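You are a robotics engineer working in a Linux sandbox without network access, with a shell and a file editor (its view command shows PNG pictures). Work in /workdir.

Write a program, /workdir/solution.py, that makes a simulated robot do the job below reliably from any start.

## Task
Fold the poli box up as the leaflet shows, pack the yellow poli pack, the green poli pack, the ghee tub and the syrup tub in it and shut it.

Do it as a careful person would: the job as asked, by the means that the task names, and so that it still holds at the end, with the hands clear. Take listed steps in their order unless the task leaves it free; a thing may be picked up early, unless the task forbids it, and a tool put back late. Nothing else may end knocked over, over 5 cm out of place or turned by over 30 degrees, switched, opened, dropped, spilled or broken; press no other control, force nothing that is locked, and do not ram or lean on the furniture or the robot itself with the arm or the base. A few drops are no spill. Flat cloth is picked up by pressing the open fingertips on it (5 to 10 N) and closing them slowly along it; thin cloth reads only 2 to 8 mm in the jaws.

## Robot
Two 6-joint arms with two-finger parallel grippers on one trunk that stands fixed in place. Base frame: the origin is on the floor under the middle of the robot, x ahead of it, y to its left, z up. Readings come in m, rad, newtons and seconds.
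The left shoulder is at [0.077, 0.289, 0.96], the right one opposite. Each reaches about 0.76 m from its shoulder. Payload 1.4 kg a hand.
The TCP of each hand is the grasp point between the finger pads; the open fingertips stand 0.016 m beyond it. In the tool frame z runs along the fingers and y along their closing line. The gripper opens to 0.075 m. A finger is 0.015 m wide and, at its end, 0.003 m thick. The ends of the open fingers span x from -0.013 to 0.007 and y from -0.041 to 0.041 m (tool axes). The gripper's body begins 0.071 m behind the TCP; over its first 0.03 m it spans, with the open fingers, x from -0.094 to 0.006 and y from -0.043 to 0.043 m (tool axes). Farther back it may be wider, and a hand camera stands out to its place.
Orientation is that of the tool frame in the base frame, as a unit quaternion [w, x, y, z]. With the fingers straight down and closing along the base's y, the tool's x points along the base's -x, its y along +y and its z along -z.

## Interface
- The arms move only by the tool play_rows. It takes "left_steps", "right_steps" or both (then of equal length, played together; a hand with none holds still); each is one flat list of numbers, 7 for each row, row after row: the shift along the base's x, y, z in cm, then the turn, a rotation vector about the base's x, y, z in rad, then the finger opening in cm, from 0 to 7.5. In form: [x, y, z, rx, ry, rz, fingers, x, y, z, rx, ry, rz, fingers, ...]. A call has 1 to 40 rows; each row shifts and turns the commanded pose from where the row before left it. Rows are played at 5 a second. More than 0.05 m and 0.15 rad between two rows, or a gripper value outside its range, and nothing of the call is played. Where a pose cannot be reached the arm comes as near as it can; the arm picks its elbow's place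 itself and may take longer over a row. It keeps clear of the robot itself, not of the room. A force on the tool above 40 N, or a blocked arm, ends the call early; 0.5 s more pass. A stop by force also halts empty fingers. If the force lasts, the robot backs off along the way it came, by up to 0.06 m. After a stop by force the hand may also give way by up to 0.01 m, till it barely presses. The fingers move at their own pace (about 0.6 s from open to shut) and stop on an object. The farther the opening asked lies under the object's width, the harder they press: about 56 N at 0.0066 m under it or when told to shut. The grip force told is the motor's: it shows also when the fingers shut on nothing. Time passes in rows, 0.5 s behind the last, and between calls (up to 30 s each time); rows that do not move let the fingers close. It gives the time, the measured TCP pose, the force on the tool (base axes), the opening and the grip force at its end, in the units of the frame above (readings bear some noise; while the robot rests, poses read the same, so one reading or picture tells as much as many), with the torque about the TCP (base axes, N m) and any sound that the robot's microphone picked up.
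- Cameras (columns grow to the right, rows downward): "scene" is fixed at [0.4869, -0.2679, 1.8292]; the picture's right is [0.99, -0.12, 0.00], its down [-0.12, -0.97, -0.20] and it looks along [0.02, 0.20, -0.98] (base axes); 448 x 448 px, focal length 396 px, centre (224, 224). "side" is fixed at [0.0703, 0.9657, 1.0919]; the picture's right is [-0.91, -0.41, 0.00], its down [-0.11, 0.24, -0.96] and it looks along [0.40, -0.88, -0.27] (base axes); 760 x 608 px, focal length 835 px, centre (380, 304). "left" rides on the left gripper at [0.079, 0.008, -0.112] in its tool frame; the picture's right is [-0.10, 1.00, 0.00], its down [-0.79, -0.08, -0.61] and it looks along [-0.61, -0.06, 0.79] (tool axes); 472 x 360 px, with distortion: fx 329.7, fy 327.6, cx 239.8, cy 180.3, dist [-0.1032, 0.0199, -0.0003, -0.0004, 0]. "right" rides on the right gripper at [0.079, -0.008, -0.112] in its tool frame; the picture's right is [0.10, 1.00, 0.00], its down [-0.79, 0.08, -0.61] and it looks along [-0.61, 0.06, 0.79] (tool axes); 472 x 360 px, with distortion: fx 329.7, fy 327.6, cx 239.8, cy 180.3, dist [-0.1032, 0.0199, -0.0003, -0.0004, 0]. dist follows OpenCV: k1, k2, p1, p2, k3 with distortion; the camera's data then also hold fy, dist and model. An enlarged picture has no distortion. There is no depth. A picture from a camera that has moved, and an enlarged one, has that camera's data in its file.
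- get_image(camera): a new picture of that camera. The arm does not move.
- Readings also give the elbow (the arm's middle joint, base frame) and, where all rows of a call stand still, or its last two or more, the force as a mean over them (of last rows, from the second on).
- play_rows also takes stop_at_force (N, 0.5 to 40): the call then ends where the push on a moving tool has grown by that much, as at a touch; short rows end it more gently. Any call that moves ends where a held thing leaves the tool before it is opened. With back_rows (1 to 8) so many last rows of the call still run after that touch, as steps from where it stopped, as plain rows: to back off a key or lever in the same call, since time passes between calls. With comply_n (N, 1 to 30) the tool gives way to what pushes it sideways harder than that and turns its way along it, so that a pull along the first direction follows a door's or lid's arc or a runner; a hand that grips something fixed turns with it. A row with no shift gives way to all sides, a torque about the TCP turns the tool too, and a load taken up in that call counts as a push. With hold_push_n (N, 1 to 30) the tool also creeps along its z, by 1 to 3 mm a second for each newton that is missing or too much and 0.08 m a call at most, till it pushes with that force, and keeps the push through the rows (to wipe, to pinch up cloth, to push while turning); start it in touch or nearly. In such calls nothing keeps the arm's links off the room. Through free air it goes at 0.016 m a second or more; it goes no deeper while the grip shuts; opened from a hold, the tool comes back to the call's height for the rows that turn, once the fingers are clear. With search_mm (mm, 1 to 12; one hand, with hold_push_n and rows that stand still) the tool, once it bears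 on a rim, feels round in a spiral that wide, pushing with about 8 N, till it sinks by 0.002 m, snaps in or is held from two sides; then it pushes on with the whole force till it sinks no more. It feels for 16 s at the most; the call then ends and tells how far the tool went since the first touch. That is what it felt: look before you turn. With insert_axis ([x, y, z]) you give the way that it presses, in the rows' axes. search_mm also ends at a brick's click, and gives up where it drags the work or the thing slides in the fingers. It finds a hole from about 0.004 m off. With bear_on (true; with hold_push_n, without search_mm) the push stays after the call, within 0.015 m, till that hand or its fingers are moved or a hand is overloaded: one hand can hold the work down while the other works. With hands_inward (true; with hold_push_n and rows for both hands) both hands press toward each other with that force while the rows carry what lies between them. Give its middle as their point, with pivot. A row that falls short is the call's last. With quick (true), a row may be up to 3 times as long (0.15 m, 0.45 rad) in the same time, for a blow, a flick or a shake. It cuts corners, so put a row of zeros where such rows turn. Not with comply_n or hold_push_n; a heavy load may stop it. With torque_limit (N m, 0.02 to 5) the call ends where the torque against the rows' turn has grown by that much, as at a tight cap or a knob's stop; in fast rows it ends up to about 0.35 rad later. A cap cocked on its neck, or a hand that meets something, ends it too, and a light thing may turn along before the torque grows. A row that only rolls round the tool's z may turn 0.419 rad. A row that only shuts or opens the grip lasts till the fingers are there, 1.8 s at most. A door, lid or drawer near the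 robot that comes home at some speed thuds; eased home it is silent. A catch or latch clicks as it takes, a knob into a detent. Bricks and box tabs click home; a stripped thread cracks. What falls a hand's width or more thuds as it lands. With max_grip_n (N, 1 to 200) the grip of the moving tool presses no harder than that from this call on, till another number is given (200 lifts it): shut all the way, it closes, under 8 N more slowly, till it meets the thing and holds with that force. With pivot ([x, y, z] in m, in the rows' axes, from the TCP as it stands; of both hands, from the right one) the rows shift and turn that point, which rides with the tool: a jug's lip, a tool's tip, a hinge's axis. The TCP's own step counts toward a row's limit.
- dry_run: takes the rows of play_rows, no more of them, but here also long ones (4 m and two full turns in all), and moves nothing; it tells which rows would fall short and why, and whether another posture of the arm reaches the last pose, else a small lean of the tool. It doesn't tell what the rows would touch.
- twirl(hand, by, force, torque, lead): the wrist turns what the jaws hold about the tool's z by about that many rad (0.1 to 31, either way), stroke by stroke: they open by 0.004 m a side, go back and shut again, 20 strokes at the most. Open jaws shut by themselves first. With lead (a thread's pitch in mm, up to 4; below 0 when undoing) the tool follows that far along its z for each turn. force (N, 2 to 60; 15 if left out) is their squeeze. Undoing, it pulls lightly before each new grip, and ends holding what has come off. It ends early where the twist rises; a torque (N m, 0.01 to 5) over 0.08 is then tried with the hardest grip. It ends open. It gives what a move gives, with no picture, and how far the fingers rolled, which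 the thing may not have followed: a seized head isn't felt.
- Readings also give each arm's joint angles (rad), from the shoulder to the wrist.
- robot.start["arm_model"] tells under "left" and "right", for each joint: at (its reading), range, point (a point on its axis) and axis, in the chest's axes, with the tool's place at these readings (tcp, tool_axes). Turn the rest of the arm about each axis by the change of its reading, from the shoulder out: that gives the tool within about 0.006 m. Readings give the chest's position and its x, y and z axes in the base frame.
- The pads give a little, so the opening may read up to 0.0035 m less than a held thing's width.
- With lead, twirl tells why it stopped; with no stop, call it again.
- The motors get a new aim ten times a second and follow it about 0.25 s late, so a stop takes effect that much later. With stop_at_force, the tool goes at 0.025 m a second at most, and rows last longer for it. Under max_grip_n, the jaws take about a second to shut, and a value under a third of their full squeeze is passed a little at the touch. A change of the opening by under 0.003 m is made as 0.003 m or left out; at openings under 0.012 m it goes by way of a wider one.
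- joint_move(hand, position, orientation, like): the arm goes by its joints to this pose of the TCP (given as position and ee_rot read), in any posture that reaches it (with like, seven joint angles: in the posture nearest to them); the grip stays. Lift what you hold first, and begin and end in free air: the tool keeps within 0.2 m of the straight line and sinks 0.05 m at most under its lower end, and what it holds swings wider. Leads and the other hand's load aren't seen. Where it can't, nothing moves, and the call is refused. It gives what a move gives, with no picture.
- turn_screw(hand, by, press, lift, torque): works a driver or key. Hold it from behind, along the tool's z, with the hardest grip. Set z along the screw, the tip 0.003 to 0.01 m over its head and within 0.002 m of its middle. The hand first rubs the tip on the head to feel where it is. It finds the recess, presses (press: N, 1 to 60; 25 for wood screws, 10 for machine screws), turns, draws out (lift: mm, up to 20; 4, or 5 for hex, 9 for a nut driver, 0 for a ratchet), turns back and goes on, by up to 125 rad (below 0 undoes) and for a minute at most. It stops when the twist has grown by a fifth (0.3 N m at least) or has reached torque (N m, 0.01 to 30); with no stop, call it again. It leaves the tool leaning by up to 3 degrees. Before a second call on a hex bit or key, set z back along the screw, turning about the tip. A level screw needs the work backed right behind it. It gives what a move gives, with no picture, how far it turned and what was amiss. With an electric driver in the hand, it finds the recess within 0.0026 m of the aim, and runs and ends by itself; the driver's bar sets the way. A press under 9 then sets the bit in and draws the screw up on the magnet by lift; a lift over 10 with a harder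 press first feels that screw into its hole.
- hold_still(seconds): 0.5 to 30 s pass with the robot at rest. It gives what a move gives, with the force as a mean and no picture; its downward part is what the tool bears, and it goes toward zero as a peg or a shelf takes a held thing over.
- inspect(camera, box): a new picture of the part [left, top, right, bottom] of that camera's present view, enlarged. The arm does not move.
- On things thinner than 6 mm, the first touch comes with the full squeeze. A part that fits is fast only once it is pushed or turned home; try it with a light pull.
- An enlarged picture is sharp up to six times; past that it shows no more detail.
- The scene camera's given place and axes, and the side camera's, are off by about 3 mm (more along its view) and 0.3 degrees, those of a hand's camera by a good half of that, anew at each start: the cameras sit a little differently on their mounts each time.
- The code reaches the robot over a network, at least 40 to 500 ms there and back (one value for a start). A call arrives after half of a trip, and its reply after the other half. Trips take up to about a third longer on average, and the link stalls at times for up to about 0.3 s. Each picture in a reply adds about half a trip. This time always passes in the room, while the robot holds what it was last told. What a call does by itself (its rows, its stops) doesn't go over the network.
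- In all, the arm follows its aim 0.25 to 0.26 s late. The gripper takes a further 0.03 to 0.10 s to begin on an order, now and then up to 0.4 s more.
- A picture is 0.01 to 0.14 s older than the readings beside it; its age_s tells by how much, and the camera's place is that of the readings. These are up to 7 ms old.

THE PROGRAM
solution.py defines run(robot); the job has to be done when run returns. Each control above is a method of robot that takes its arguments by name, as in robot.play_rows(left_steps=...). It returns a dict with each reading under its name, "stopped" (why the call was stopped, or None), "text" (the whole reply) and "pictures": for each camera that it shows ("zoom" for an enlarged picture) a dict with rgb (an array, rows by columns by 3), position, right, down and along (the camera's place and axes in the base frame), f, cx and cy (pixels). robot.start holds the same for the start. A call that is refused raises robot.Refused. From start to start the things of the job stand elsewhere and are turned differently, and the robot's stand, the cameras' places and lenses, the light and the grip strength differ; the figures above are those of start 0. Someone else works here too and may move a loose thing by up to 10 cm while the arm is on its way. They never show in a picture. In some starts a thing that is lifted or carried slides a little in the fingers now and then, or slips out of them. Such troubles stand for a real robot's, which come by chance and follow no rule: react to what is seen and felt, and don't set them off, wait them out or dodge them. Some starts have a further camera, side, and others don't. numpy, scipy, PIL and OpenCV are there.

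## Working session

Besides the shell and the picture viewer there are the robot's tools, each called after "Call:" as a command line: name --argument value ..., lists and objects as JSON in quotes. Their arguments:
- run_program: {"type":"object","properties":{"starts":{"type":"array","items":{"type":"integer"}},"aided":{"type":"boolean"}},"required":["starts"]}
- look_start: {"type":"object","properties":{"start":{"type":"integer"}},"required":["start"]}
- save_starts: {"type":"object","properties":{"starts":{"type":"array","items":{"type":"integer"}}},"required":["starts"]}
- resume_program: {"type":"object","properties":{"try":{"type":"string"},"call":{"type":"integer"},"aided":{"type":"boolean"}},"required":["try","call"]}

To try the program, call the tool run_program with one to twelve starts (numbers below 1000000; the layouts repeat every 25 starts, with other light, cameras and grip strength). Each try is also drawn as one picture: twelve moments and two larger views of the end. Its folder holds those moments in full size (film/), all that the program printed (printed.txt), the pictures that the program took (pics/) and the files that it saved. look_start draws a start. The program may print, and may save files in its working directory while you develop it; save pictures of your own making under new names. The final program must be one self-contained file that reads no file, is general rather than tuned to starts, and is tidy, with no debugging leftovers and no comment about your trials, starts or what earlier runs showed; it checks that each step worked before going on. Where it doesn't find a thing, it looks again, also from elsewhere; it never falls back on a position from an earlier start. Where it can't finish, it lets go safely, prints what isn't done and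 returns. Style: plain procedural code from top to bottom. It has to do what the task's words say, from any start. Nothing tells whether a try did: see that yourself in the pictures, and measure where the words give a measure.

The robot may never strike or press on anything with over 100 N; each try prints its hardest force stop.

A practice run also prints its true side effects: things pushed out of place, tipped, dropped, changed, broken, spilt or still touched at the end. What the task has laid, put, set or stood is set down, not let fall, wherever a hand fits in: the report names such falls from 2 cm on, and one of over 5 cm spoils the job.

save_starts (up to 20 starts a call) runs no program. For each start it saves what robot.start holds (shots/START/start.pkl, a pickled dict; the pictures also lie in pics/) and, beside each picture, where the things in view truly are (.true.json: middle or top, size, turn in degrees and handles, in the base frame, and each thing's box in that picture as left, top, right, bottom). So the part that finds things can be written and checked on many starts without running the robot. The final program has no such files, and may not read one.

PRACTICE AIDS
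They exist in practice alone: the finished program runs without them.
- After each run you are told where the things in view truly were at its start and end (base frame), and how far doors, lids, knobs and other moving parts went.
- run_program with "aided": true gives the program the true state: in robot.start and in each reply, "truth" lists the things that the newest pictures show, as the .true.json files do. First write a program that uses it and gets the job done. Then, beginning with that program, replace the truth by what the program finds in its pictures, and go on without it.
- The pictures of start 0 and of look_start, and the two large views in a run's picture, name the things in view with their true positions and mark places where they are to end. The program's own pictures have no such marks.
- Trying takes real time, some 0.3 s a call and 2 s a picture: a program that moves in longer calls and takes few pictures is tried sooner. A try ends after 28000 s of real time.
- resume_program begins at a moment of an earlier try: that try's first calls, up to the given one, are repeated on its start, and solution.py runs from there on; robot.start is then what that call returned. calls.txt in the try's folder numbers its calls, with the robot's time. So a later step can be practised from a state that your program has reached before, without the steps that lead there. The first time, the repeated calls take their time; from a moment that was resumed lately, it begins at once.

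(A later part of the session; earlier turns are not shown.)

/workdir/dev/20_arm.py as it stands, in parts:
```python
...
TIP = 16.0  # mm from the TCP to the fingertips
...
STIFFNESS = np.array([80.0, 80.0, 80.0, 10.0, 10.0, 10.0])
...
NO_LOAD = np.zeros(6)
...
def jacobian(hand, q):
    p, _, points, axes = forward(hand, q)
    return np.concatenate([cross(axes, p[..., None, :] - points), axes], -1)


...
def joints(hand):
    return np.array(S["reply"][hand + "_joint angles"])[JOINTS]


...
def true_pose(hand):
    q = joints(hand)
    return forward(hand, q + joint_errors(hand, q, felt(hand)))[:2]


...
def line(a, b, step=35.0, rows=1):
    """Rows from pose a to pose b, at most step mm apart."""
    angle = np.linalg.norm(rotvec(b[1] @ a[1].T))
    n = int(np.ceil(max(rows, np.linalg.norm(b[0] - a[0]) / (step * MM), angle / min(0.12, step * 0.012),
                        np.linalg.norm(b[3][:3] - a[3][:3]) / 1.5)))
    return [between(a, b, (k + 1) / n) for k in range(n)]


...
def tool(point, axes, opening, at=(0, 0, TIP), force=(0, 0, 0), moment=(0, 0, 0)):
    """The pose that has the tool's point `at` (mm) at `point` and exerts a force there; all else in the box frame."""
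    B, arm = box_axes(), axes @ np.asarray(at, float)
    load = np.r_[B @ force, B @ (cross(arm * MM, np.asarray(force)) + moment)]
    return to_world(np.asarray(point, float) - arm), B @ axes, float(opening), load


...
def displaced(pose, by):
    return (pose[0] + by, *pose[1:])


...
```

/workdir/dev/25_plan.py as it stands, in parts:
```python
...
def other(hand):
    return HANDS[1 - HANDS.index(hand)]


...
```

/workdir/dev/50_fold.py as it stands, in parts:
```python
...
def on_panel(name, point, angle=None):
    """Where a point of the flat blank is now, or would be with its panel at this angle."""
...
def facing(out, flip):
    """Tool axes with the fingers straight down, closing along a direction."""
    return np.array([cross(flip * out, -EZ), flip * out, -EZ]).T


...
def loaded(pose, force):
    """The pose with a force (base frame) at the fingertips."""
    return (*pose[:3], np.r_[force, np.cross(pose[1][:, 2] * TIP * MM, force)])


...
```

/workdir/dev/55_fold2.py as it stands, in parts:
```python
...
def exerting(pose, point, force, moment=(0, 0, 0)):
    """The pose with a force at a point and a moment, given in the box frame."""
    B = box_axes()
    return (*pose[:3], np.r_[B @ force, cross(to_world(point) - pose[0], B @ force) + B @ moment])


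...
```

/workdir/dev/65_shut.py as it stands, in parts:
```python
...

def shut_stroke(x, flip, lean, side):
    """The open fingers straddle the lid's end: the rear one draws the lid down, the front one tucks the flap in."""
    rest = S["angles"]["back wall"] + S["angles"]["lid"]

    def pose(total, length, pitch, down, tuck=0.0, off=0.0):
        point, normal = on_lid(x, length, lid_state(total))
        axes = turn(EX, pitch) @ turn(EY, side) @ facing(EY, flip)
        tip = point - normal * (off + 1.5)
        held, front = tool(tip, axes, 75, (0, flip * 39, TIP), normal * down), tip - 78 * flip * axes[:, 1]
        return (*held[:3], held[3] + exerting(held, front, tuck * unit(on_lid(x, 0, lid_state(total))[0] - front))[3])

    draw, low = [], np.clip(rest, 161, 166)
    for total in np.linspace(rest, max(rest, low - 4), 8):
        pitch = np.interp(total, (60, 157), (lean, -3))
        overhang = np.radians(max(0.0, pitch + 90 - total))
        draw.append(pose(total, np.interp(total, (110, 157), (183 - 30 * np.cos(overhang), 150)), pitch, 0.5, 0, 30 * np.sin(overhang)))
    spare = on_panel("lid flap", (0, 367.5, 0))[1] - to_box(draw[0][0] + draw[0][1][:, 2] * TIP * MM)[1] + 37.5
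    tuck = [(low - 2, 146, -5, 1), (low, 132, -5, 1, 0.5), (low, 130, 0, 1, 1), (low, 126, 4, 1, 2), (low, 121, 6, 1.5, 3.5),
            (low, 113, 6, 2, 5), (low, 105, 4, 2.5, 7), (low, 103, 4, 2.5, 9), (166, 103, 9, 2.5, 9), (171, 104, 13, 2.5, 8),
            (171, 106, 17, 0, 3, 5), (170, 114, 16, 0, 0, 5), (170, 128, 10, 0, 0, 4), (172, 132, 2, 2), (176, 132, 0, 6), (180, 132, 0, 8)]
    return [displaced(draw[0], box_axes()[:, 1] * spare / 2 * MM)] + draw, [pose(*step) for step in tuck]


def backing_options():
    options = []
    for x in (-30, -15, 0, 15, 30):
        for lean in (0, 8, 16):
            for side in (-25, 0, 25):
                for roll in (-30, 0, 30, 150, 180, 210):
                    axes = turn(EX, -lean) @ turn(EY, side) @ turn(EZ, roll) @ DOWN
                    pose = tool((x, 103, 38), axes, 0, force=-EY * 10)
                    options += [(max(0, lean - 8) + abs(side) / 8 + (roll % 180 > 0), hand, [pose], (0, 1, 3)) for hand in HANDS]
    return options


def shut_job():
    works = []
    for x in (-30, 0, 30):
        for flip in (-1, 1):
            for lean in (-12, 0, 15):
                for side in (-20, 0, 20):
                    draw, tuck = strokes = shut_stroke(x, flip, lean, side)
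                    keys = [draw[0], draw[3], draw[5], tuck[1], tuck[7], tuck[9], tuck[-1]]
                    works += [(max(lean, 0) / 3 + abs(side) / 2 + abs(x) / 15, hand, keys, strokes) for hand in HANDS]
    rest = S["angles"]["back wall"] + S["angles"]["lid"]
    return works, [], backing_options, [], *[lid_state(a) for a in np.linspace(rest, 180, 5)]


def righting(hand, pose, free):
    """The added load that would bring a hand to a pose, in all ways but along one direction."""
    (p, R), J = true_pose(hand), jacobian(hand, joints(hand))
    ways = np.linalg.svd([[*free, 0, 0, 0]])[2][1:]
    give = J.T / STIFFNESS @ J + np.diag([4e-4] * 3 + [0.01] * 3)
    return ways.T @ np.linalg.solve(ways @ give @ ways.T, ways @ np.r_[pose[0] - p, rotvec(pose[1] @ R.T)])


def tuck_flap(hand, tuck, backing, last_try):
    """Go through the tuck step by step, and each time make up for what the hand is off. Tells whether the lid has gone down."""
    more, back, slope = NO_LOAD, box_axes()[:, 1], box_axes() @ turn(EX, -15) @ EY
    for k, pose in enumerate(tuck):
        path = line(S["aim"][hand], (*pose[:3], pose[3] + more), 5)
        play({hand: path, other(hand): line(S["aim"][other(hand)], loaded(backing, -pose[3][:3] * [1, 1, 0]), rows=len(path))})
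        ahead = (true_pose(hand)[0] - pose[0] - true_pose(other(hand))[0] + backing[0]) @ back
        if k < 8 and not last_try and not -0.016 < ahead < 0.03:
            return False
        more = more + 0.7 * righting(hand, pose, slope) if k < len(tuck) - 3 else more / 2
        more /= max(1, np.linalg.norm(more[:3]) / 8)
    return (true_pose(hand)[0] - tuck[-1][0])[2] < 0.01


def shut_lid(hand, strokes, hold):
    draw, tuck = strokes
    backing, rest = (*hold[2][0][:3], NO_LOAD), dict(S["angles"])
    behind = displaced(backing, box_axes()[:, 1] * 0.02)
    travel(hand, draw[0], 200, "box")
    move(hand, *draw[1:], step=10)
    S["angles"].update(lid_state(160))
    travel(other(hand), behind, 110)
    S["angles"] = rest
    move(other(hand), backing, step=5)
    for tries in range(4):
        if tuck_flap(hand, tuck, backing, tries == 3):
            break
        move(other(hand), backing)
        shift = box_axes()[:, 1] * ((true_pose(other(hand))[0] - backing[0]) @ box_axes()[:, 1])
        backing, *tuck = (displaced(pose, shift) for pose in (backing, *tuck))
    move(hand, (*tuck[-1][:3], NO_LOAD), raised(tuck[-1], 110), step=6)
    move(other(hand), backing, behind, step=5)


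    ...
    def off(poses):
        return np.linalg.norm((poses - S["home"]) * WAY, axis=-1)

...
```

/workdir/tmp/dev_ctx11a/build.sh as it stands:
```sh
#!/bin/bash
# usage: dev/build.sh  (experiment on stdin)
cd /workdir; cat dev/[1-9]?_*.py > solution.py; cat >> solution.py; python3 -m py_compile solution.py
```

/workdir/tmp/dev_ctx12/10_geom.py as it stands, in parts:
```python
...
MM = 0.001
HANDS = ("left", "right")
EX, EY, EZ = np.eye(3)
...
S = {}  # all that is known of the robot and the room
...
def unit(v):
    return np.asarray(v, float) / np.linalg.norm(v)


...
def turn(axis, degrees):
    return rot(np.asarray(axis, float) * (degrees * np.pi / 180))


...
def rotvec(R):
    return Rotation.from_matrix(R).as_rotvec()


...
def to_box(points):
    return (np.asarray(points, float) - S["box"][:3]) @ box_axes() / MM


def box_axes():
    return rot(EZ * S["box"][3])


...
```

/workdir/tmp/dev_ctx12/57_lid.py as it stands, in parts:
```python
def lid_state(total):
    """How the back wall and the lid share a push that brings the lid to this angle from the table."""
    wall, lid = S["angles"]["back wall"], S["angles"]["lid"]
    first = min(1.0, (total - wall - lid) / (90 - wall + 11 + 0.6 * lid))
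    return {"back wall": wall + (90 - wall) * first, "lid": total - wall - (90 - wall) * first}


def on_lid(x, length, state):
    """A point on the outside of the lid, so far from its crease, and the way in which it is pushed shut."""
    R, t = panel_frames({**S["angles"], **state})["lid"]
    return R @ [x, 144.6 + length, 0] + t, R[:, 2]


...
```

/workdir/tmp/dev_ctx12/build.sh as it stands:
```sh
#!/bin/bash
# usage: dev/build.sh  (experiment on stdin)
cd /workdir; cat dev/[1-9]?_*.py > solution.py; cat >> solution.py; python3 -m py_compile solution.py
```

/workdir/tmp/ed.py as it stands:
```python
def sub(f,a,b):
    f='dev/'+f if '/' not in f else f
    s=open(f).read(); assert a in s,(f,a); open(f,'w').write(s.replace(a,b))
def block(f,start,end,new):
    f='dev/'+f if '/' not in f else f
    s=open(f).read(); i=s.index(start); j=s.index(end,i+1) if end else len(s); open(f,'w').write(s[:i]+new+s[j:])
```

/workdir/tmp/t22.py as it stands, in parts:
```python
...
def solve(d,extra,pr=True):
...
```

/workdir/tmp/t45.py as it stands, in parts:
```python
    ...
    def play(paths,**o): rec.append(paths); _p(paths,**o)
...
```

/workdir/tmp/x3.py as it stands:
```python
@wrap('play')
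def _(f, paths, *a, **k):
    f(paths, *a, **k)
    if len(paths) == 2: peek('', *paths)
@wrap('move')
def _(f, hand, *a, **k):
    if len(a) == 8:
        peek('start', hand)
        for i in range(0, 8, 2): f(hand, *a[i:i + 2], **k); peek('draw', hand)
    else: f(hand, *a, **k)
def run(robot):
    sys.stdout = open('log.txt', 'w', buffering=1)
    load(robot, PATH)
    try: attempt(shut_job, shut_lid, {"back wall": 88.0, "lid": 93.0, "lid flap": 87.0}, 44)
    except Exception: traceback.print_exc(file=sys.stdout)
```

```bash
cd /workdir; cat dev/25_plan.py; sed -n 1,60p dev/57_lid.py
```

```text
# ---------------------------------------------------------------- keeping clear
# The arms are modelled as balls, obstacles as convex solids (A, b), which hold the points x with A x <= b.

# x, y, z and radius in the tool frame (mm); a finger's y counts from its pad
FINGER_BALLS = np.array([
    (-1, 2, 11, 5), (3, 3, -2, 5), (-17, 3, -1, 6), (2, 5, -20, 7), (-31, 5, -19, 8), (0, 7, -40, 9), (-24, 7, -42, 12),
    (-48, 7, -36, 10), (-70, 8, -52, 11), (-88, 9, -58, 11), (-6, 11, -60, 14)], float)
HAND_BALLS = np.array([
    (-10, 30, -80, 20), (-10, -30, -80, 20), (-80, 32, -76, 22), (-80, -32, -76, 22), (-44, 24, -80, 24), (-44, -24, -80, 24),
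    (-44, 0, -118, 33), (-74, 0, -98, 20), (88, 0, -113, 24), (48, 0, -119, 12), (12, 0, -124, 12)], float)
RADII = MM * np.r_[FINGER_BALLS[:, 3], FINGER_BALLS[:, 3], HAND_BALLS[:, 3], 35, 42, 50, 36, 36, 36, 42, 58, 58, [42] * 5]
UPPER = -5  # the last balls are the upper arm's
TIP_BALLS = [0, len(FINGER_BALLS)]
BIG_BALLS = np.r_[TIP_BALLS, 6, 6 + len(FINGER_BALLS), np.flatnonzero(RADII > 0.0125)]
FRONT_BALLS = np.arange(2 * len(FINGER_BALLS) + len(HAND_BALLS))
PARKED = np.array([-0.5, -0.55, 1.28, 1.45, np.pi / 2, 0.0])


def other(hand):
    return HANDS[1 - HANDS.index(hand)]


def block(centre, axes, half):
    A = np.vstack([axes.T, -axes.T])
    return A, A @ centre + np.r_[half, half]


SHELF = block(np.array([0.06, 0, 0.841]), np.eye(3), [0.12, 0.438, 0.063])


def slab(name, frames):
    """A panel of the box as an obstacle."""
    outline = cv2.convexHull(np.array(PANELS[name][3], np.float32))[:, 0].astype(float)
    sides = np.roll(outline, -1, 0) - outline
    A = np.vstack([np.c_[sides[:, 1], -sides[:, 0], 0 * sides[:, 0]] / np.linalg.norm(sides, axis=1)[:, None], EZ, -EZ])
    b = np.r_[(A[:-2, :2] * outline).sum(1), CARD, 0] * MM
    R, t = frames[name]
    A = A @ (box_axes() @ R).T
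    return A, b + A @ to_world(t)


def panels(skip=(), **changes):
    """The raised panels as obstacles."""
    frames = panel_frames({**S["angles"], **changes})
    return [slab(name, frames) for name, (R, t) in frames.items() if name not in skip and (R[2, 2] < 0.99 or t[2] > 8)]


def sweeping(states, touched=(), skip=()):
    """The panels as obstacles that change from pose to pose; the fingers may meet those that are touched."""
    frames = [panel_frames({**S["angles"], **state}) for state in states]
    raised = [name for name in PANELS if name not in skip and any(f[name][0][2, 2] < 0.99 or f[name][1][2] > 8 for f in frames)]
    slabs = {name: [np.array(a) for a in zip(*(slab(name, f) for f in frames))] for name in raised}
    return [(A, b, 2 * len(FINGER_BALLS) * (name in touched)) for name, (A, b) in slabs.items()]


def balls(hand, q, opening, cal=None):
    """The middles of the arm's balls, at one or many sets of joint angles."""
    p, R, points, axes = forward(hand, q, cal)
    finger = FINGER_BALLS[:, :3] + np.asarray(opening, float)[..., None, None] / 2 * EY
    local = np.concatenate([finger, finger * [1, -1, 1], HAND_BALLS[:, :3] + 0 * finger[..., :1, :]], -2) * MM
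    elbow, knuckle, wrist = (points[..., k, :] for k in (2, 3, 4))
    above = cross(knuckle - elbow, axes[..., 1, :]) / FOREARM
    links = [wrist, wrist - S["feet"][hand][1] * 0.066 * axes[..., 4, :], knuckle + 0.15 * (wrist - knuckle)]
    links += [knuckle + (elbow - knuckle) * s + max(0.018, 0.04 * s * (s < 1)) * above for s in (0.15, 0.3, 0.45, 0.6, 0.8, 1)]
    links += [elbow + (points[..., 1, :] - elbow) * s for s in (0.15, 0.4, 0.65, 0.9, 1.15)]
    return np.concatenate([p[..., None, :] + local @ np.swapaxes(R, -1, -2), np.stack(links, -2)], -2)


def distance(middles, solid):
    A, b, first = (*solid, 0)[:3]
    return ((A @ middles[..., first:UPPER, :].swapaxes(-1, -2) - b[..., None]).max(-2) - RADII[first:UPPER]).min(-1)


def squares(a, b):
    """The squared distances between two sets of points."""
    return (a * a).sum(-1)[..., None] + (b * b).sum(-1)[..., None, :] - 2 * a @ b.swapaxes(-1, -2)


def stacked(paths):
    return [np.array([[pose[k] for pose in path] for path in paths]) for k in range(4)]


def assess(hand, p, R, opening, load, solids):
    """For paths of equal length: the least clearance (mm), and the balls as they stand and as they are commanded."""
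    q, room = inverse(hand, p, R)
    loaded_q = q + (jacobian(hand, q) @ load[..., None])[..., 0] / STIFFNESS
    command = loaded_q - S["cal"][hand][:6]
    room = np.minimum(room, joint_room(hand, command))
    middles, sent = balls(hand, q, opening), balls(hand, command, opening, AS_READ)
    height, index = middles[..., 2] - RADII - TABLE, cells(middles)
    own = np.sqrt(squares(middles[..., UPPER + 1:, :], middles[..., FRONT_BALLS, :]).min(-2))
    gaps = [(room - 0.03) * 0.25, (room > 0.03) - 0.5, 2 * (MOST_GIVE - np.linalg.norm(forward(hand, loaded_q)[0] - p, axis=-1)),
            np.delete(height, TIP_BALLS, -1).min(-1) + 0.012, (own - RADII[FRONT_BALLS]).min(-1) - 0.05,
            np.where(height < 0.012, 2 * S["top"][index] * MM - 0.016, 1).min(-1),
            np.maximum(S["clutter"][index] * MM - RADII, height - 0.11).min(-1), distance(sent, SHELF) - 0.012]
    gaps += [distance(middles, solid) for solid in (SHELF, *S["room"].values(), *solids)]
    return np.min([g.min(1) for g in gaps], 0) / MM, np.stack([middles, sent], 2).reshape(len(p), -1, len(RADII), 3)


def apart(one, many):
    """The least distance (mm) between the balls of one path and those of each of many paths."""
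    a, b = (np.float32(middles[..., BIG_BALLS, :] - [0.4, 0, TABLE]) for middles in (one, many))
    d = np.sqrt(np.abs(squares(a, b.reshape(-1, 3)).min(0))) - RADII[BIG_BALLS, None].astype(np.float32)
    return (d.min(0).reshape(b.shape[:-1]) - RADII[BIG_BALLS]).min((1, 2)) / MM


def rank(options, solids, least=0, enough=20):
    """Options are (cost, hand, path, details). Gives those that are clear, best first, with merit and balls."""
    ranked = []
    for hand in HANDS:
        own = [option for option in options if option[1] == hand]
        if own:
            gaps, middles = assess(hand, *stacked([option[2] for option in own]), solids)
            ranked += [(min(g, enough) - option[0], option, m) for g, m, option in zip(gaps, middles, own) if g > least]
    return sorted(ranked, key=lambda entry: -entry[0])


def choose(works, holds):
    """The best pair of ranked options, one for each hand, in which the arms keep apart and the blank does not spin."""
    best = (-np.inf, None, None)
    for hand in HANDS:
        partners = [entry for entry in holds if entry[1][1] != hand]
        if not partners:
            continue
        merits, middles = np.array([entry[0] for entry in partners]), np.array([entry[2] for entry in partners])
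        press, _, late = partners[0][1][3]
        for merit, option, own in [entry for entry in works if entry[1][1] == hand][:40]:
            twist = np.abs([cross(p - middles[:, 0, 0], load[:3])[:, 2] + load[5] for p, _, _, load in option[2]]).max(0)
            total = merit + merits - 40 * np.maximum(twist - 0.2 * (press > 0), 0)
            fit = np.flatnonzero((twist < 0.5) & (total + 30 > best[0]))[:250]
            if len(fit):
                gaps = apart(own[2 * late:], middles[fit])
                total = np.where(gaps > 4, total[fit] + np.minimum(gaps, 30), -np.inf)
                if total.max() > best[0]:
                    best = total.max(), option, partners[fit[total.argmax()]][1]
    return best


def plan(works, obstacles, holds=None, hold_obstacles=(), *shapes):
    """The merit of the best way to do a job, and its options for the working hand and for the holding one.

    A job is the options and obstacles for the working hand, a function that gives the options for the holding
    hand, that hand's obstacles, and then the shapes through which the box passes.
    """
    ranked = rank(works, [*obstacles, tray_solid()])
    if not ranked or (elbow_room("box", S["box"][None], swept(shapes), None, shapes) if shapes else footing("box", S["box"][None])) < 3:
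        return -np.inf, None, None
    return choose(ranked, rank(holds(), [*hold_obstacles, tray_solid()])) if holds else (ranked[0][0] + 50, ranked[0][1], None)


def standing(hand):
    p, R, opening, _ = S["aim"][hand]
    return balls(hand, inverse(hand, p, R)[0], opening)[None, None]


def hovering(hand, pose, height):
    """Joint angles that have the fingertips straight above their place in a pose; the tool leans outward if it has to."""
    p, R = raised(pose, height)[:2]
    leans = np.array([turn(unit(cross(p - S["feet"][hand][0], EZ)), a) for a in range(0, 70, 5)]) @ R
    q, room = inverse(hand, p + (R[:, 2] - leans[:, :, 2]) * TIP * MM, leans)
    return q[np.argmax(np.minimum(room, 0.05))]


def travel(hand, pose, height=90, thing=None, **options):
    """Go up, across by the joints, and down to a pose, by the lowest way that is clear, if the thing is still there."""
    start, rng = S["aim"][hand], np.random.default_rng(0)
    low, high = S["ranges"][hand].T + S["cal"][hand][:6] + [[0.04, 0.04, 0.42, 0.04, 0.04, 0.04], [-0.04] * 6]
    solids = [SHELF, *S["room"].values(), *(panels() if "box" in S else [])]
    lifts, best = height + np.array([0, 50, 110, 170]), (-np.inf, None)
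    for k in range(300):
        ends = lifts[[k // 3] * 2] if k < 12 else rng.choice(lifts, 2)
        q0, q1 = (np.clip(hovering(hand, a, lift), low, high) for a, lift in zip((start, pose), ends))
        middle = (q0 + q1) / 2
        via = (middle, middle - [0, 0.35, 0, -0.2, 0, 0], (middle + PARKED) / 2)[k % 3] + rng.normal(0, 0.3, 6) * (k >= 12)
        via = np.clip(via, low + 0.06, high - 0.06)
        across = swing(hand, q0, via, pose[2]) + swing(hand, via, q1, pose[2])
        p, R, opening, _ = (a[0] for a in stacked([across]))
        middles = balls(hand, inverse(hand, p, R)[0], opening)
        gaps = [distance(middles, solid).min() for solid in solids] + [(middles[..., 2] - RADII).min() - TABLE - 0.025]
        gaps += [(p @ A.T - b).max(-1).min() - 0.045 for A, b in solids if options.get("carrying")]
        clear = min(min(gaps) / MM, apart(middles, standing(other(hand)))[0], 25)
        if clear > best[0] + 2:
            best = clear, line(start, pose_at(hand, q0, start[2])) + across
        if best[0] > 22 - k / 12:
            break
    if best[0] < 5:
        print("tight travel", hand, best[0])
    if thing:
        play({hand: best[1]})
        make_sure(thing)
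    play({hand: best[1] * (not thing) + line(best[1][-1], pose, 25)}, **options)


def park(hand):
    """Lift the hand and put it out of the way."""
    goal = pose_at(hand, PARKED, S["aim"][hand][2])
    if np.linalg.norm(goal[0] - S["aim"][hand][0]) > MM:
        travel(hand, goal, 130)
    p, R = S["sent"][hand]
    if hand in S["unsure"] or np.linalg.norm(p - read_pose(hand)[0]) > 0.012:
        S["reply"] = S["robot"].joint_move(hand=hand, position=p.tolist(), like=S["reply"][hand + "_joint angles"],
                                           orientation=np.roll(Rotation.from_matrix(R).as_quat(), 1).tolist())
        S["unsure"].discard(hand)


def let_go():
    """From whatever state: take off all load, open the fingers, draw them back and park the hands."""
    for _ in range(4):
        try:
            for hand in sorted(HANDS, key=lambda hand: -S["aim"][hand][0][2]):
                p, R, opening, _ = S["aim"][hand]
                if p[2] < TABLE + 0.3:
                    move(hand, (p, R, opening, NO_LOAD))
                    for _ in range(6 * (gap(hand) > 1)):
                        opening = min(75.0, gap(hand) + 12)
                        play({hand: [(p, R, opening, NO_LOAD)] * 3}, max_grip_n=200)
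                        if S["reply"][hand + "_finger_force"] < 1:
                            break
                    back = p + (EZ - 3 * R[:, 2]) * 0.01
                    if inverse(hand, back, R)[1] > 0.03:
                        move(hand, (back, R, opening, NO_LOAD), step=10)
                park(hand)
            return
        except Setback as reason:
            print("while drawing back:", reason)
    raise Trouble("the hands cannot get clear")


def retract():
    """Draw both hands up from where they start, and turn them aside."""
    paths = {}
    for hand in HANDS:
        high = np.r_[joints(hand)[0], PARKED[1:]]
        paths[hand] = swing(hand, joints(hand), high, 75.0) + swing(hand, high, PARKED, 75.0)
    play(paths)
    for hand in HANDS:
        park(hand)


def lid_state(total):
    """How the back wall and the lid share a push that brings the lid to this angle from the table."""
    wall, lid = S["angles"]["back wall"], S["angles"]["lid"]
    first = min(1.0, (total - wall - lid) / (90 - wall + 11 + 0.6 * lid))
    return {"back wall": wall + (90 - wall) * first, "lid": total - wall - (90 - wall) * first}


def on_lid(x, length, state):
    """A point on the outside of the lid, so far from its crease, and the way in which it is pushed shut."""
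    R, t = panel_frames({**S["angles"], **state})["lid"]
    return R @ [x, 144.6 + length, 0] + t, R[:, 2]


def lid_stroke(x, axes, totals):
    """The shut fingers take the lid by its end and push it over."""
    def pose(total, share, off=0.0):
        length = np.interp(total, (90, 150), (195, 120)) if total > 90 else 223
        point, normal = on_lid(x, length, lid_state(total))
        tip = point + axes[:, 2] * 28 * (total <= 90) + EY * (5 + off)
        return tool(tip, axes, 0, force=normal * share * TORQUE * 180 / length)

    rest = S["angles"]["back wall"] + S["angles"]["lid"]
    return [pose(totals[0], 0, 25)] + [pose(a, 0.8) for a in totals[1:]], [pose(a, 0.3) for a in totals[-2:3:-1]] + [pose(65, 0, 30)]


def lid_job(end=130):
    totals = np.linspace(S["angles"]["back wall"] + S["angles"]["lid"], end, 9)
    works = []
    for x in (-50, 0, 50):
        for roll in range(0, 360, 45):
            for lean in (-30, 0, 30):
                for tilt in (0, 20):
                    strokes = lid_stroke(x, turn(EX, -tilt) @ turn(EY, lean) @ turn(EZ, roll) @ DOWN, totals)
                    works += [(abs(lean) / 6 + abs(x) / 25 + tilt / 10, hand, strokes[0], strokes) for hand in HANDS]
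    states = [lid_state(a) for a in totals]
    places = [(abs(x) / 30, x, y) for x in (-40, 0, 40) for y in (-50, -30, -10)]
    return works, sweeping(states, ("lid", "lid flap")), holds_at(places, 12), sweeping(states), *states[::2]


def roll_stroke(name, tip, way, flip, end, yielding={}):
    """The fingers take a panel and turn it about its crease; the panels that bear it give way to the angles given."""
    rest, last = S["angles"][name], springs_back_to(end)

    def state(angle, share):
        return {name: angle, **{k: S["angles"][k] + (v - S["angles"][k]) * share for k, v in yielding.items()}}

    def pose(angle, share=0.0, opening=0.0, back=0.0):
        return pinching(name, tip, way, flip, opening, back, **state(angle, share))

    fold, back = np.linspace((rest, 0), (end, 1), 13)[1:], np.linspace((end, 1), (last, 0), 7)[1:]
    strokes = ([pose(rest, 0, 45, 40), pose(rest, 0, 45), pose(rest)], [pose(*a) for a in fold], [pose(*a) for a in back],
               [pose(last, 0, 25), pose(last, 0, 25, 40)])
    return strokes, strokes[0][:2] + strokes[1][1::2] + strokes[3][1:], [state(*a) for a in [(rest, 0)] * 2 + [*fold[1::2], (last, 0)]]


def base_places():
    return [(0, x, y) for x in (-50, 0, 50) for y in (-55, -20, 20)]
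```

```bash
cd /workdir; cat dev/60_pack.py; sed -n 60,95p dev/57_lid.py; cat tmp/ed.py
```

```text
# ---------------------------------------------------------------- packing

GRIP_HEIGHT = 10.0  # of the fingertips above the bottom of what they hold
TILTS = (-25, -14, 0, 14, 28)


def pick_options(name, hands=HANDS):
    half, options = GOODS[name][0], []
    for tilt in TILTS:
        for yaw, sway in [(y, s) for y in (0, 180) for s in (-9, 0, 9)] if half is PACK else [(y, 0) for y in range(0, 360, 30)]:
            axes = turn(EZ, yaw) @ turn(EX, sway) @ turn(EY, tilt) @ DOWN
            grip = on_thing(S["goods"][name], EZ * GRIP_HEIGHT, axes, 2 * half[1] + 20)
            options += [(abs(tilt) / 4 + abs(sway), hand, [raised(grip, 95), grip], tilt) for hand in hands]
    return options


def goal(name, quarter):
    """Where a thing is to lie, with the rows in the box turned by so many right angles. The front stays free for the flap."""
    return np.r_[to_world(turn(EZ, 90 * quarter) @ [*GOODS[name][1], CARD] + EY * 9), S["box"][3] + quarter * np.pi / 2]


def place_options(name, quarters, hands=HANDS, tilts=TILTS):
    half, options = GOODS[name][0], []
    for tilt in tilts:
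        for quarter in quarters:
            for yaw in (0, 180) if half is PACK else (90, 270):
                axes = turn(EZ, yaw) @ turn(EY, max(tilt, -18)) @ DOWN
                grip = on_thing(goal(name, quarter), EZ * GRIP_HEIGHT, axes, 2 * half[1] + 7)
                options += [(0, hand, [raised(grip, 95), grip], (tilt, quarter)) for hand in hands]
    return options


def others(name):
    return [solid(pose, GOODS[k][0]) for k, pose in S["goods"].items() if k != name]


def pack_plan(name):
    """The merit of the best way to take a thing and lay it in the box, and the two options."""
    picks, places = rank(pick_options(name), panels() + others(name), enough=10), rank(place_options(name, S["quarters"]), panels(), enough=4)
    pairs = [(a[0] + b[0], a[1], b[1]) for a in picks for b in places if a[1][1] == b[1][1] and a[1][3] == b[1][3][0]]
    return max(pairs, key=lambda pair: pair[0], default=(-np.inf, None, None))


def bring_together(names):
    """Slide the box and the tray to where one hand can take the things of these names from the one to the other."""
    def picking(trays, hand):
        merits = np.array([rough_merits(pick_options(k, [hand]), S["tray"], trays, [], others(k), 10) if carrier(k) == "tray"
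                           else np.zeros(len(trays)) for k in names])
        return merits[0] + np.maximum(merits[1:], -12).sum(0) / 2

    boxes, box_ways, box_route = ways("box")
    boxes, box_ways = np.vstack([S["box"], boxes[::3]]), np.r_[0, box_ways[::3] + 0.15]
    trays, tray_ways, _ = ways("tray", np.full(PLAN[3:], 900.0))
    some = (np.arange(len(trays)) % 3 == 0) | (tray_ways < 0.1)
    index = tuple(np.round((trays - S["tray"])[:, [0, 1, 3]] / GRID[[0, 1, 3]]).astype(int).T + 30)
    low, c, s = shape_of("box"), np.cos(trays[:, 3]), np.sin(trays[:, 3])
    best = (-np.inf, None, None)
    for hand in HANDS:
        placing = np.max([np.min([rough_merits(place_options(k, [quarter], [hand], (-14, 0)), S["box"], boxes, [], panels(), 4)
                                  for k in names], 0) for quarter in S["quarters"]], 0) * 2 - 15 * box_ways
        taking = np.full(len(trays), -np.inf)
        taking[some] = picking(trays[some], hand) - 15 * tray_ways[some]
        for k in spread(boxes, placing, 250):
            if placing[k] + taking.max() + 5 > best[0]:
                x, y, _ = np.moveaxis(to_world(low[low[:, 2] < 45], boxes[k])[:, None] - trays[:, :3], -1, 0) / MM
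                gaps = np.maximum(np.abs(x * c + y * s) - TRAY[0], np.abs(y * c - x * s) - TRAY[1]).min(0)
                free = np.zeros((61, 61, 61), bool)
                free[index], free[29:32, 29:32, 29:32] = gaps > 12, True
                labels = ndimage.label(free, np.ones((3, 3, 3)))[0]
                total = np.where(labels[index] == labels[30, 30, 30], placing[k] + taking + np.minimum(gaps, 40) / 8, -np.inf)
                best = max(best, (total.max(), boxes[k], hand), key=lambda entry: entry[0])
    if best[1] is None:
        raise Setback("no hand can reach both the box and the " + names[0])
    slide("box", box_route(best[1]))
    trays, lengths, route = ways("tray")
    start, best, merits = S["tray"], (pack_plan(names[0])[0], S["tray"]), picking(trays, best[2]) - 15 * lengths
    for k in spread(trays, merits, 25):
        shift("tray", trays[k])
        merit = pack_plan(names[0])[0]
        shift("tray", start)
        if merit > best[0] + 2:
            best = merit, trays[k]
        if best[0] > 2:
            break
    slide("tray", route(best[1]))


def pack_one(name, pick, place):
    hand, start = pick[1], S["goods"][name]

    def held():
        return abs(gap(hand) - 2 * GOODS[name][0][1]) < 6

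    def lay(above, grip):
        travel(hand, shut(above), 100, carrying=True)
        move(hand, shut(grip), step=6, carrying=True)
        play({hand: [grip] * 3}, max_grip_n=200)

    travel(hand, pick[2][0])
    if not measure(name, corrected(hand_picture(hand)), 0.016, 8):
        raise Setback("the " + name + " is not where it was")
    above, grip = (carried(pose, start, S["goods"][name]) for pose in pick[2])
    move(hand, above, grip, step=8)
    play({hand: [shut(grip)] * 7}, max_grip_n=12)
    if held():
        move(hand, shut(above), step=10, carrying=True)
    if not held():
        raise Setback("the " + name + " is not in the hand")
    try:
        lay(*place[2])
    except Setback:
        if held():
            lay(above, grip)
        else:
            S["goods"][name] = np.r_[S["aim"][hand][0][:2], S["goods"][name][2:]]
        raise
    S["goods"][name], S["quarters"] = goal(name, place[3][1]), [place[3][1]]
    move(hand, place[2][0], step=8)
    park(hand)


def in_place(name):
    off = S["goods"][name] - goal(name, S["quarters"][0])
    return np.linalg.norm(off[:2]) < 0.016 and (GOODS[name][0] is TUB or abs(np.sin(off[3])) < 0.2)


def pack_goods():
    for name in GOODS:
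        for _ in range(5):
            try:
                look_at(name)
                if pack_plan(name)[0] < 0:
                    bring_together([k for k in GOODS if k not in S["packed"]])
                    look_at(name)
                _, pick, place = pack_plan(name)
                if pick:
                    pack_one(name, pick, place)
            except Setback as reason:
                recover(reason)
            look_at("box")
            look_at(name)
            if in_place(name):
                break
        if carrier(name) != "box":
            raise Trouble("the " + name + " is not packed")
        S["packed"].append(name)


def wing_job(name, end=164):
    sx, works = np.sign(PANELS[name][1][0]), []
    for lean in (6, 12, 18):
        strokes, keys, states = roll_stroke(name, (sx * 119, 294), -90 - sx * lean, -sx, end)
        works += [(abs(lean - 12) / 3, hand, keys, strokes) for hand in HANDS]
    return works, sweeping(states, (name, "lid"), ("lid flap",)), holds_at(base_places(), 10), sweeping(states), *states[::3]


def flap_job(end=95):
    works = []
    for x in (-40, 0, 40):
        for flip in (-1, 1):
            for lean in (-30, -15, 0, 15, 30):
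                strokes, keys, states = roll_stroke("lid flap", (x, 344), lean - 90, flip, end, {"back wall": S["angles"]["back wall"] - 15})
                works += [(abs(lean) / 6 + abs(x) / 25, hand, keys, strokes) for hand in HANDS]
    return works, sweeping(states, ("lid flap", "lid")), holds_at(base_places(), 10), sweeping(states), *states[::3]


def push_lid(hand, strokes, hold):
    push, back = strokes
    take_hold(hold)
    travel(hand, push[0], 110)
    work(hand, push[1:] + back, hold, 10)


def fold_lid():
    for name in handiest(["back wall"], 14, None):
        attempt(lambda: tilt_job(name, 70), pinch_and_turn, {name: 22.0, "lid": 0.0})
    for name in handiest(["back wall"], 32, None):
        attempt(lid_job, push_lid, {name: 40.0, "lid": 16.0}, 42)
    for name in handiest(WINGS, 89, wing_job):
        attempt(lambda: wing_job(name), roll_and_hold, {name: 93.0, "lid flap": -7.0})
    for name in handiest(["lid flap"], 43, None):
        attempt(flap_job, pinch_and_turn, {name: 50.0})
def sub(f,a,b):
    f='dev/'+f if '/' not in f else f
    s=open(f).read(); assert a in s,(f,a); open(f,'w').write(s.replace(a,b))
def block(f,start,end,new):
    f='dev/'+f if '/' not in f else f
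    s=open(f).read(); i=s.index(start); j=s.index(end,i+1) if end else len(s); open(f,'w').write(s[:i]+new+s[j:])
```

```bash
cd /workdir; cp dev/65_shut.py tmp/65_shut_v15.py; cat > tmp/e1.py <<'E'
exec(open('tmp/ed.py').read())
block('65_shut.py','def shut_stroke','def backing_options','''def shut_stroke(flip, lean, side):
    """The open fingers straddle the lid's end: the rear one draws the lid down, the front one tucks the flap in."""
    rest = S["angles"]["back wall"] + S["angles"]["lid"]

    def pose(total, length, pitch, down, tuck=0.0, opening=75, off=0.0):
        point, normal = on_lid(0, length, lid_state(total))
        axes = turn(EX, pitch) @ turn(EY, side) @ facing(EY, flip)
        tip = point - normal * (off + 1.5)
        held, front = tool(tip, axes, opening, (0, flip * (opening + 3) / 2, TIP), normal * down), tip - opening * flip * axes[:, 1]
        return (*held[:3], held[3] + exerting(held, front, tuck * unit(on_lid(0, 0, lid_state(total))[0] - front))[3])

    draw, low = [], np.clip(rest, 161, 166)
    for total in np.linspace(rest, max(rest, low - 4), 8):
        pitch = np.interp(total, (60, 157), (lean, -3))
        overhang = np.radians(max(0.0, pitch + 90 - total))
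        draw.append(pose(total, np.interp(total, (110, 157), (183 - 30 * np.cos(overhang), 150)), pitch, 0.5, off=30 * np.sin(overhang)))
    spare = on_panel("lid flap", (0, 367.5, 0))[1] - to_box(draw[0][0] + draw[0][1][:, 2] * TIP * MM)[1] + 37.5
    # the lid's angle, the rear tip's place on it, the tool's pitch to it, the pushes on lid and flap, the opening
    steps = [(low - 2, 146, 16, 1, 0, 75), (low, 134, 12, 1, 0, 75), (low, 136, 15, 1, 1, 64), (low, 131, 19, 1, 3, 64),
             (low, 125, 21, 1.5, 6, 64), (low, 119, 21, 2, 9, 64), (low, 113, 20, 2.5, 12, 64), (166, 113, 20, 2.5, 12, 64),
             (172, 113, 20, 2.5, 11, 64), (172, 116, 19, 2, 3, 75), (172, 122, 16, 2, 0, 75), (173, 124, 5, 3, 0, 75),
             (176, 124, 0, 7, 0, 75), (180, 124, -4, 9, 0, 75)]
    tuck = [pose(total, length, pitch + total - 180, *more) for total, length, pitch, *more in steps]
    return [displaced(draw[0], box_axes()[:, 1] * spare / 2 * MM)] + draw, tuck


''')
sub('65_shut.py','for x in (-30, -15, 0, 15, 30):\n        for lean in (0, 8, 16)','for x in (-12, 0, 12):\n        for lean in (0, 8, 16)')
sub('65_shut.py','(max(0, lean - 8) + abs(side) / 8 + (roll % 180 > 0), hand','(max(0, lean - 8) + abs(side) / 8 + abs(x) / 6 + (roll % 180 > 0), hand')
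block('65_shut.py','def shut_job','def shut_lid','''def shut_job():
    works = []
    for flip in (-1, 1):
        for lean in (-12, 0, 15):
            for side in (-20, -10, 0, 10, 20):
                draw, tuck = strokes = shut_stroke(flip, lean, side)
                keys = [draw[0], draw[3], draw[5], tuck[1], tuck[6], tuck[8], tuck[-1]]
                works += [(max(lean, 0) / 3 + abs(side) / 2, hand, keys, strokes) for hand in HANDS]
    rest = S["angles"]["back wall"] + S["angles"]["lid"]
    return works, [], backing_options, [], *[lid_state(a) for a in np.linspace(rest, 180, 5)]


def righting(hand, pose):
    """The added load that would bring a hand to the height over the lid and to the pitch of a pose."""
    (p, R), J = true_pose(hand), jacobian(hand, joints(hand))
    ways = np.array([[*box_axes() @ turn(EX, -15) @ EZ, 0, 0, 0], [0, 0, 0, *box_axes()[:, 0]]])
    give = J.T / STIFFNESS @ J + np.diag([4e-4] * 3 + [0.01] * 3)
    return ways.T @ np.linalg.solve(ways @ give @ ways.T, ways @ np.r_[pose[0] - p, rotvec(pose[1] @ R.T)])


def tuck_flap(hand, tuck, backing, last_try):
    """Go through the tuck step by step, and each time make up for what the hand is off. Tells whether the lid has gone down."""
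    more = NO_LOAD
    for k, pose in enumerate(tuck):
        path = line(S["aim"][hand], (*pose[:3], pose[3] + more), 5, 3)
        held = line(S["aim"][other(hand)], loaded(backing, -pose[3][:3] * [1, 1, 0]), rows=len(path))
        play({hand: path, other(hand): held}, max_grip_n=200)
        ahead = (true_pose(hand)[0] - pose[0] - true_pose(other(hand))[0] + backing[0]) @ box_axes()[:, 1]
        if k < 8 and not last_try and not -0.016 < ahead < 0.03:
            return False
        more = more + 0.7 * righting(hand, pose) if k < 8 else more * 0.6
        more /= max(1, np.linalg.norm(more[:3]) / 8)
    return (true_pose(hand)[0] - tuck[-1][0])[2] < 0.01


''')
E
python3 tmp/e1.py; grep -n "def exerting" -A4 dev/*.py; grep -n "GOODS =" -B3 -A4 dev/*.py; (cat tmp/x3.py; echo "PATH='/workdir/runs/101_start123/state_429.pkz'") | dev/build.sh
```

```text
dev/55_fold2.py:49:def exerting(pose, point, force, moment=(0, 0, 0)):
dev/55_fold2.py-50-    """The pose with a force at a point and a moment, given in the box frame."""
dev/55_fold2.py-51-    B = box_axes()
dev/55_fold2.py-52-    return (*pose[:3], np.r_[B @ force, cross(to_world(point) - pose[0], B @ force) + B @ moment])
dev/55_fold2.py-53-
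dev/42_room.py-6-PACK, TUB, TRAY = np.array([62.5, 23, 13]), np.array([21, 21, 15.5]), np.array([130, 100, 6])  # half sizes, mm
dev/42_room.py-7-LABEL = np.array([5.5, 5.0])  # the border about a pack's label
dev/42_room.py-8-# in the order of packing: half size and place in the box
dev/42_room.py:9:GOODS = {"yellow poli pack": (PACK, (0, -50)), "green poli pack": (PACK, (0, 4)),
dev/42_room.py-10-         "ghee tub": (TUB, (-36, 54)), "syrup tub": (TUB, (36, 54))}
dev/42_room.py-11-
dev/42_room.py-12-
dev/42_room.py-13-def robot_mask(cam):
```

Call:
resume_program --try "101_start123" --call 429 --aided true

```text
start 123: the program ran to its end; ended at 1656 s after 82 calls; force stops 0; side effects: poli tray was pushed out of place; picture: runs/104_start123/film.png
truly, at the start (base frame, m): poli box middle [0.305, 0.173, 0.741], turned 67.0 degrees; poli pack middle [0.678, -0.068, 0.757], turned -133.0 degrees; poli box inside top [0.303, 0.174, 0.743], turned 67.0 degrees; poli pack middle [0.619, -0.013, 0.757], turned -133.0 degrees; ghee tub middle [0.587, 0.077, 0.759], turned -133.0 degrees; syrup tub middle [0.526, 0.011, 0.759], turned -133.0 degrees; poli box right side middle [0.351, 0.279, 0.741], turned to 0.0 degrees (shut 90.0, open 0.0); poli box left front ear middle [0.371, 0.018, 0.741], turned to -0.0 degrees (shut 90.0, open 0.0); poli box back wall middle [0.194, 0.221, 0.741], turned to -0.0 degrees (shut 90.0, open 0.0); poli box right back ear middle [0.24, 0.327, 0.741], turned to 0.0 degrees (shut 90.0, open 0.0); poli box front wall middle [0.416, 0.125, 0.741], turned to -0.0 degrees (shut 90.0, open 0.0); poli box right front ear middle [0.463, 0.231, 0.741], turned to -0.0 degrees (shut 90.0, open 0.0); poli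 box wall top middle [0.441, 0.114, 0.741], turned to -0.0 degrees (shut 90.0, open 0.0); poli box left side middle [0.259, 0.067, 0.741], turned to 0.0 degrees (shut 90.0, open 0.0); poli box inner wall middle [0.465, 0.104, 0.741], turned to 0.0 degrees (shut 90.0, open 0.0); poli box left back ear middle [0.149, 0.115, 0.741], turned to 0.0 degrees (shut 90.0, open 0.0)
truly, at the end (base frame, m): poli pack middle [0.359, 0.299, 0.756], turned 168.0 degrees; poli box inside top [0.343, 0.259, 0.743], turned 168.0 degrees; poli pack middle [0.343, 0.246, 0.756], turned 169.0 degrees
truly, parts that move: poli box right side turns from 90 (shut) to 0 (open) degrees: 0 at the start, 0 to 90.1 on the way, 90.1 at the end; poli box left front ear turns from 90 (shut) to 0 (open) degrees: -0 at the start, -0 to -0 on the way, -0 at the end; poli box back wall turns from 90 (shut) to 0 (open) degrees: -0 at the start, -0 to 90.5 on the way, 87.5 at the end; poli box right back ear turns from 90 (shut) to 0 (open) degrees: 0 at the start, 0 to 90 on the way, 89.4 at the end; poli box front wall turns from 90 (shut) to 0 (open) degrees: -0 at the start, -0 to 89.4 on the way, 89.4 at the end; poli box right front ear turns from 90 (shut) to 0 (open) degrees: -0 at the start, -0 to -0 on the way, -0 at the end; poli box wall top turns from 90 (shut) to 0 (open) degrees: -0 at the start, -0 to 89.8 on the way, 89.6 at the end; poli box left side turns from 90 (shut) to 0 (open) degrees: 0 at the start, 0 to 91.4 on the way, 91.3 at the end
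```

```bash
cd /workdir; tmp/P runs/104_start123/log.txt | cut -c1-170 | head -60
```

```text
shut_lid BW=88 L=93 LF=87
 slide tray [399, 2, 146] -> [659, -278, 126]
 see tray #440 q1.00 d[12, 12, 0]
 slide box [534, 168, 58] -> [334, 268, 168]
 see box #450 q0.98 d[7, -9, 1] err[-1, 1, 0] 
 ready [341, 259, 169] merit 46 l c0 [0, 126, 197] t10 r24 r c14 [12, 103, 38] t29 r84 cpu 8
 peek start #454 l lag [0 0 2] -1d F [ 5 -7 -3] | LF=46 L=12 BW=31 B=([-1, 1, 1], 0, 0)
 peek draw #456 l lag [-1 1 0] -0d F [ 2 -2 -1] | LF=46 L=14 BW=45 B=([-1, 1, 1], 0, 0)
 peek draw #458 l lag [ 0 1 -1] -1d F [ 1 -3 0] | LF=46 L=21 BW=71 B=([-1, 1, 1], 0, 0)
 peek draw #460 l lag [ 0 3 -1] +0d F [-2 -2 1] | LF=46 L=32 BW=90 B=([-1, 1, 1], 0, 0)
 peek draw #462 l lag [0 2 1] -0d F [-4 -3 0] | LF=46 L=65 BW=90 B=([-1, 1, 1], 0, 0)
 peek #467 l lag [-1 1 0] -1d F [-2 -2 0] r lag [2 2 0] +1d F [ 4 6 -1] | LF=46 BW=90 L=68 B=([-1, 1, 1], 0, 0)
 peek #470 l lag [-2 1 1] -0d F [ 0 -1 -2] r lag [2 2 0] +1d F [ 4 6 -1] | BW=90 LF=46 L=70 B=([-1, 1, 1], 0, 0)
 peek #473 l lag [-1 1 0] -0d F [-2 -1 -2] r lag [ 2 -1 2] +0d F [ 9 13 -1] | BW=90 LF=48 L=71 B=([-1, 1, 1], 0, 0)
 peek #476 l lag [-1 2 -1] +0d F [-2 1 -2] r lag [ 3 1 -1] +1d F [ 9 11 0] | BW=89 LF=66 L=72 B=([-1, 1, 1], 0, 0)
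 peek #479 l lag [-1 4 -1] +1d F [ 0 4 -3] r lag [ 4 1 -1] +1d F [7 5 0] | BW=89 LF=92 L=72 B=([-1, 1, 1], 0, 0)
 peek #482 l lag [-2 6 -3] +1d F [-1 6 -2] r lag [ 4 1 -1] +1d F [ 3 -4 0] | BW=88 LF=111 L=74 B=([-1, 0, 1], 0, 0)
 peek #485 l lag [-3 3 0] +1d F [-2 10 -4] r lag [5 3 0] +1d F [ 5 -4 -1] | BW=85 LF=112 L=76 B=([-1, 0, 1], -1, 0)
 peek #488 l lag [-3 1 0] -1d F [-2 7 -4] r lag [5 3 0] +1d F [ 9 2 -1] | BW=86 LF=110 L=80 B=([-1, 0, 1], -1, 0)
 peek #491 l lag [-3 0 -1] -1d F [-2 7 -2] r lag [5 3 0] +1d F [18 14 -1] | BW=87 LF=110 L=86 B=([-1, 0, 1], -1, 0)
 peek #494 l lag [-2 4 -3] +0d F [-1 -1 0] r lag [ 3 -2 1] -0d F [ 9 11 -1] | BW=88 LF=91 L=86 B=([-2, -1, 1], -1, 0)
 peek #497 l lag [ 0 4 -3] -1d F [-1 -5 0] r lag [ 3 1 -2] +1d F [5 8 0] | BW=87 LF=90 L=86 B=([-2, -1, 1], -1, 0)
 peek #500 l lag [-1 4 -3] +0d F [ 0 -3 -1] r lag [3 1 0] +1d F [ 7 11 0] | BW=87 LF=90 L=86 B=([-2, -1, 1], -1, 0)
 peek #503 l lag [-1 3 -6] -0d F [-3 -4 -3] r lag [3 2 0] +1d F [ 9 13 -1] | BW=87 LF=88 L=91 B=([-2, -1, 1], -1, 0)
 peek #506 l lag [-1 2 -5] -0d F [-3 -2 -5] r lag [ 4 1 -1] +1d F [10 15 -1] | BW=88 LF=85 L=94 B=([-2, -1, 1], -1, 0)
 see box #511 q0.94 d[1, 2, 0] err[-1, 1, 1] BW=87 L=95 LF=87
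@511 done t=1656 real=133
```

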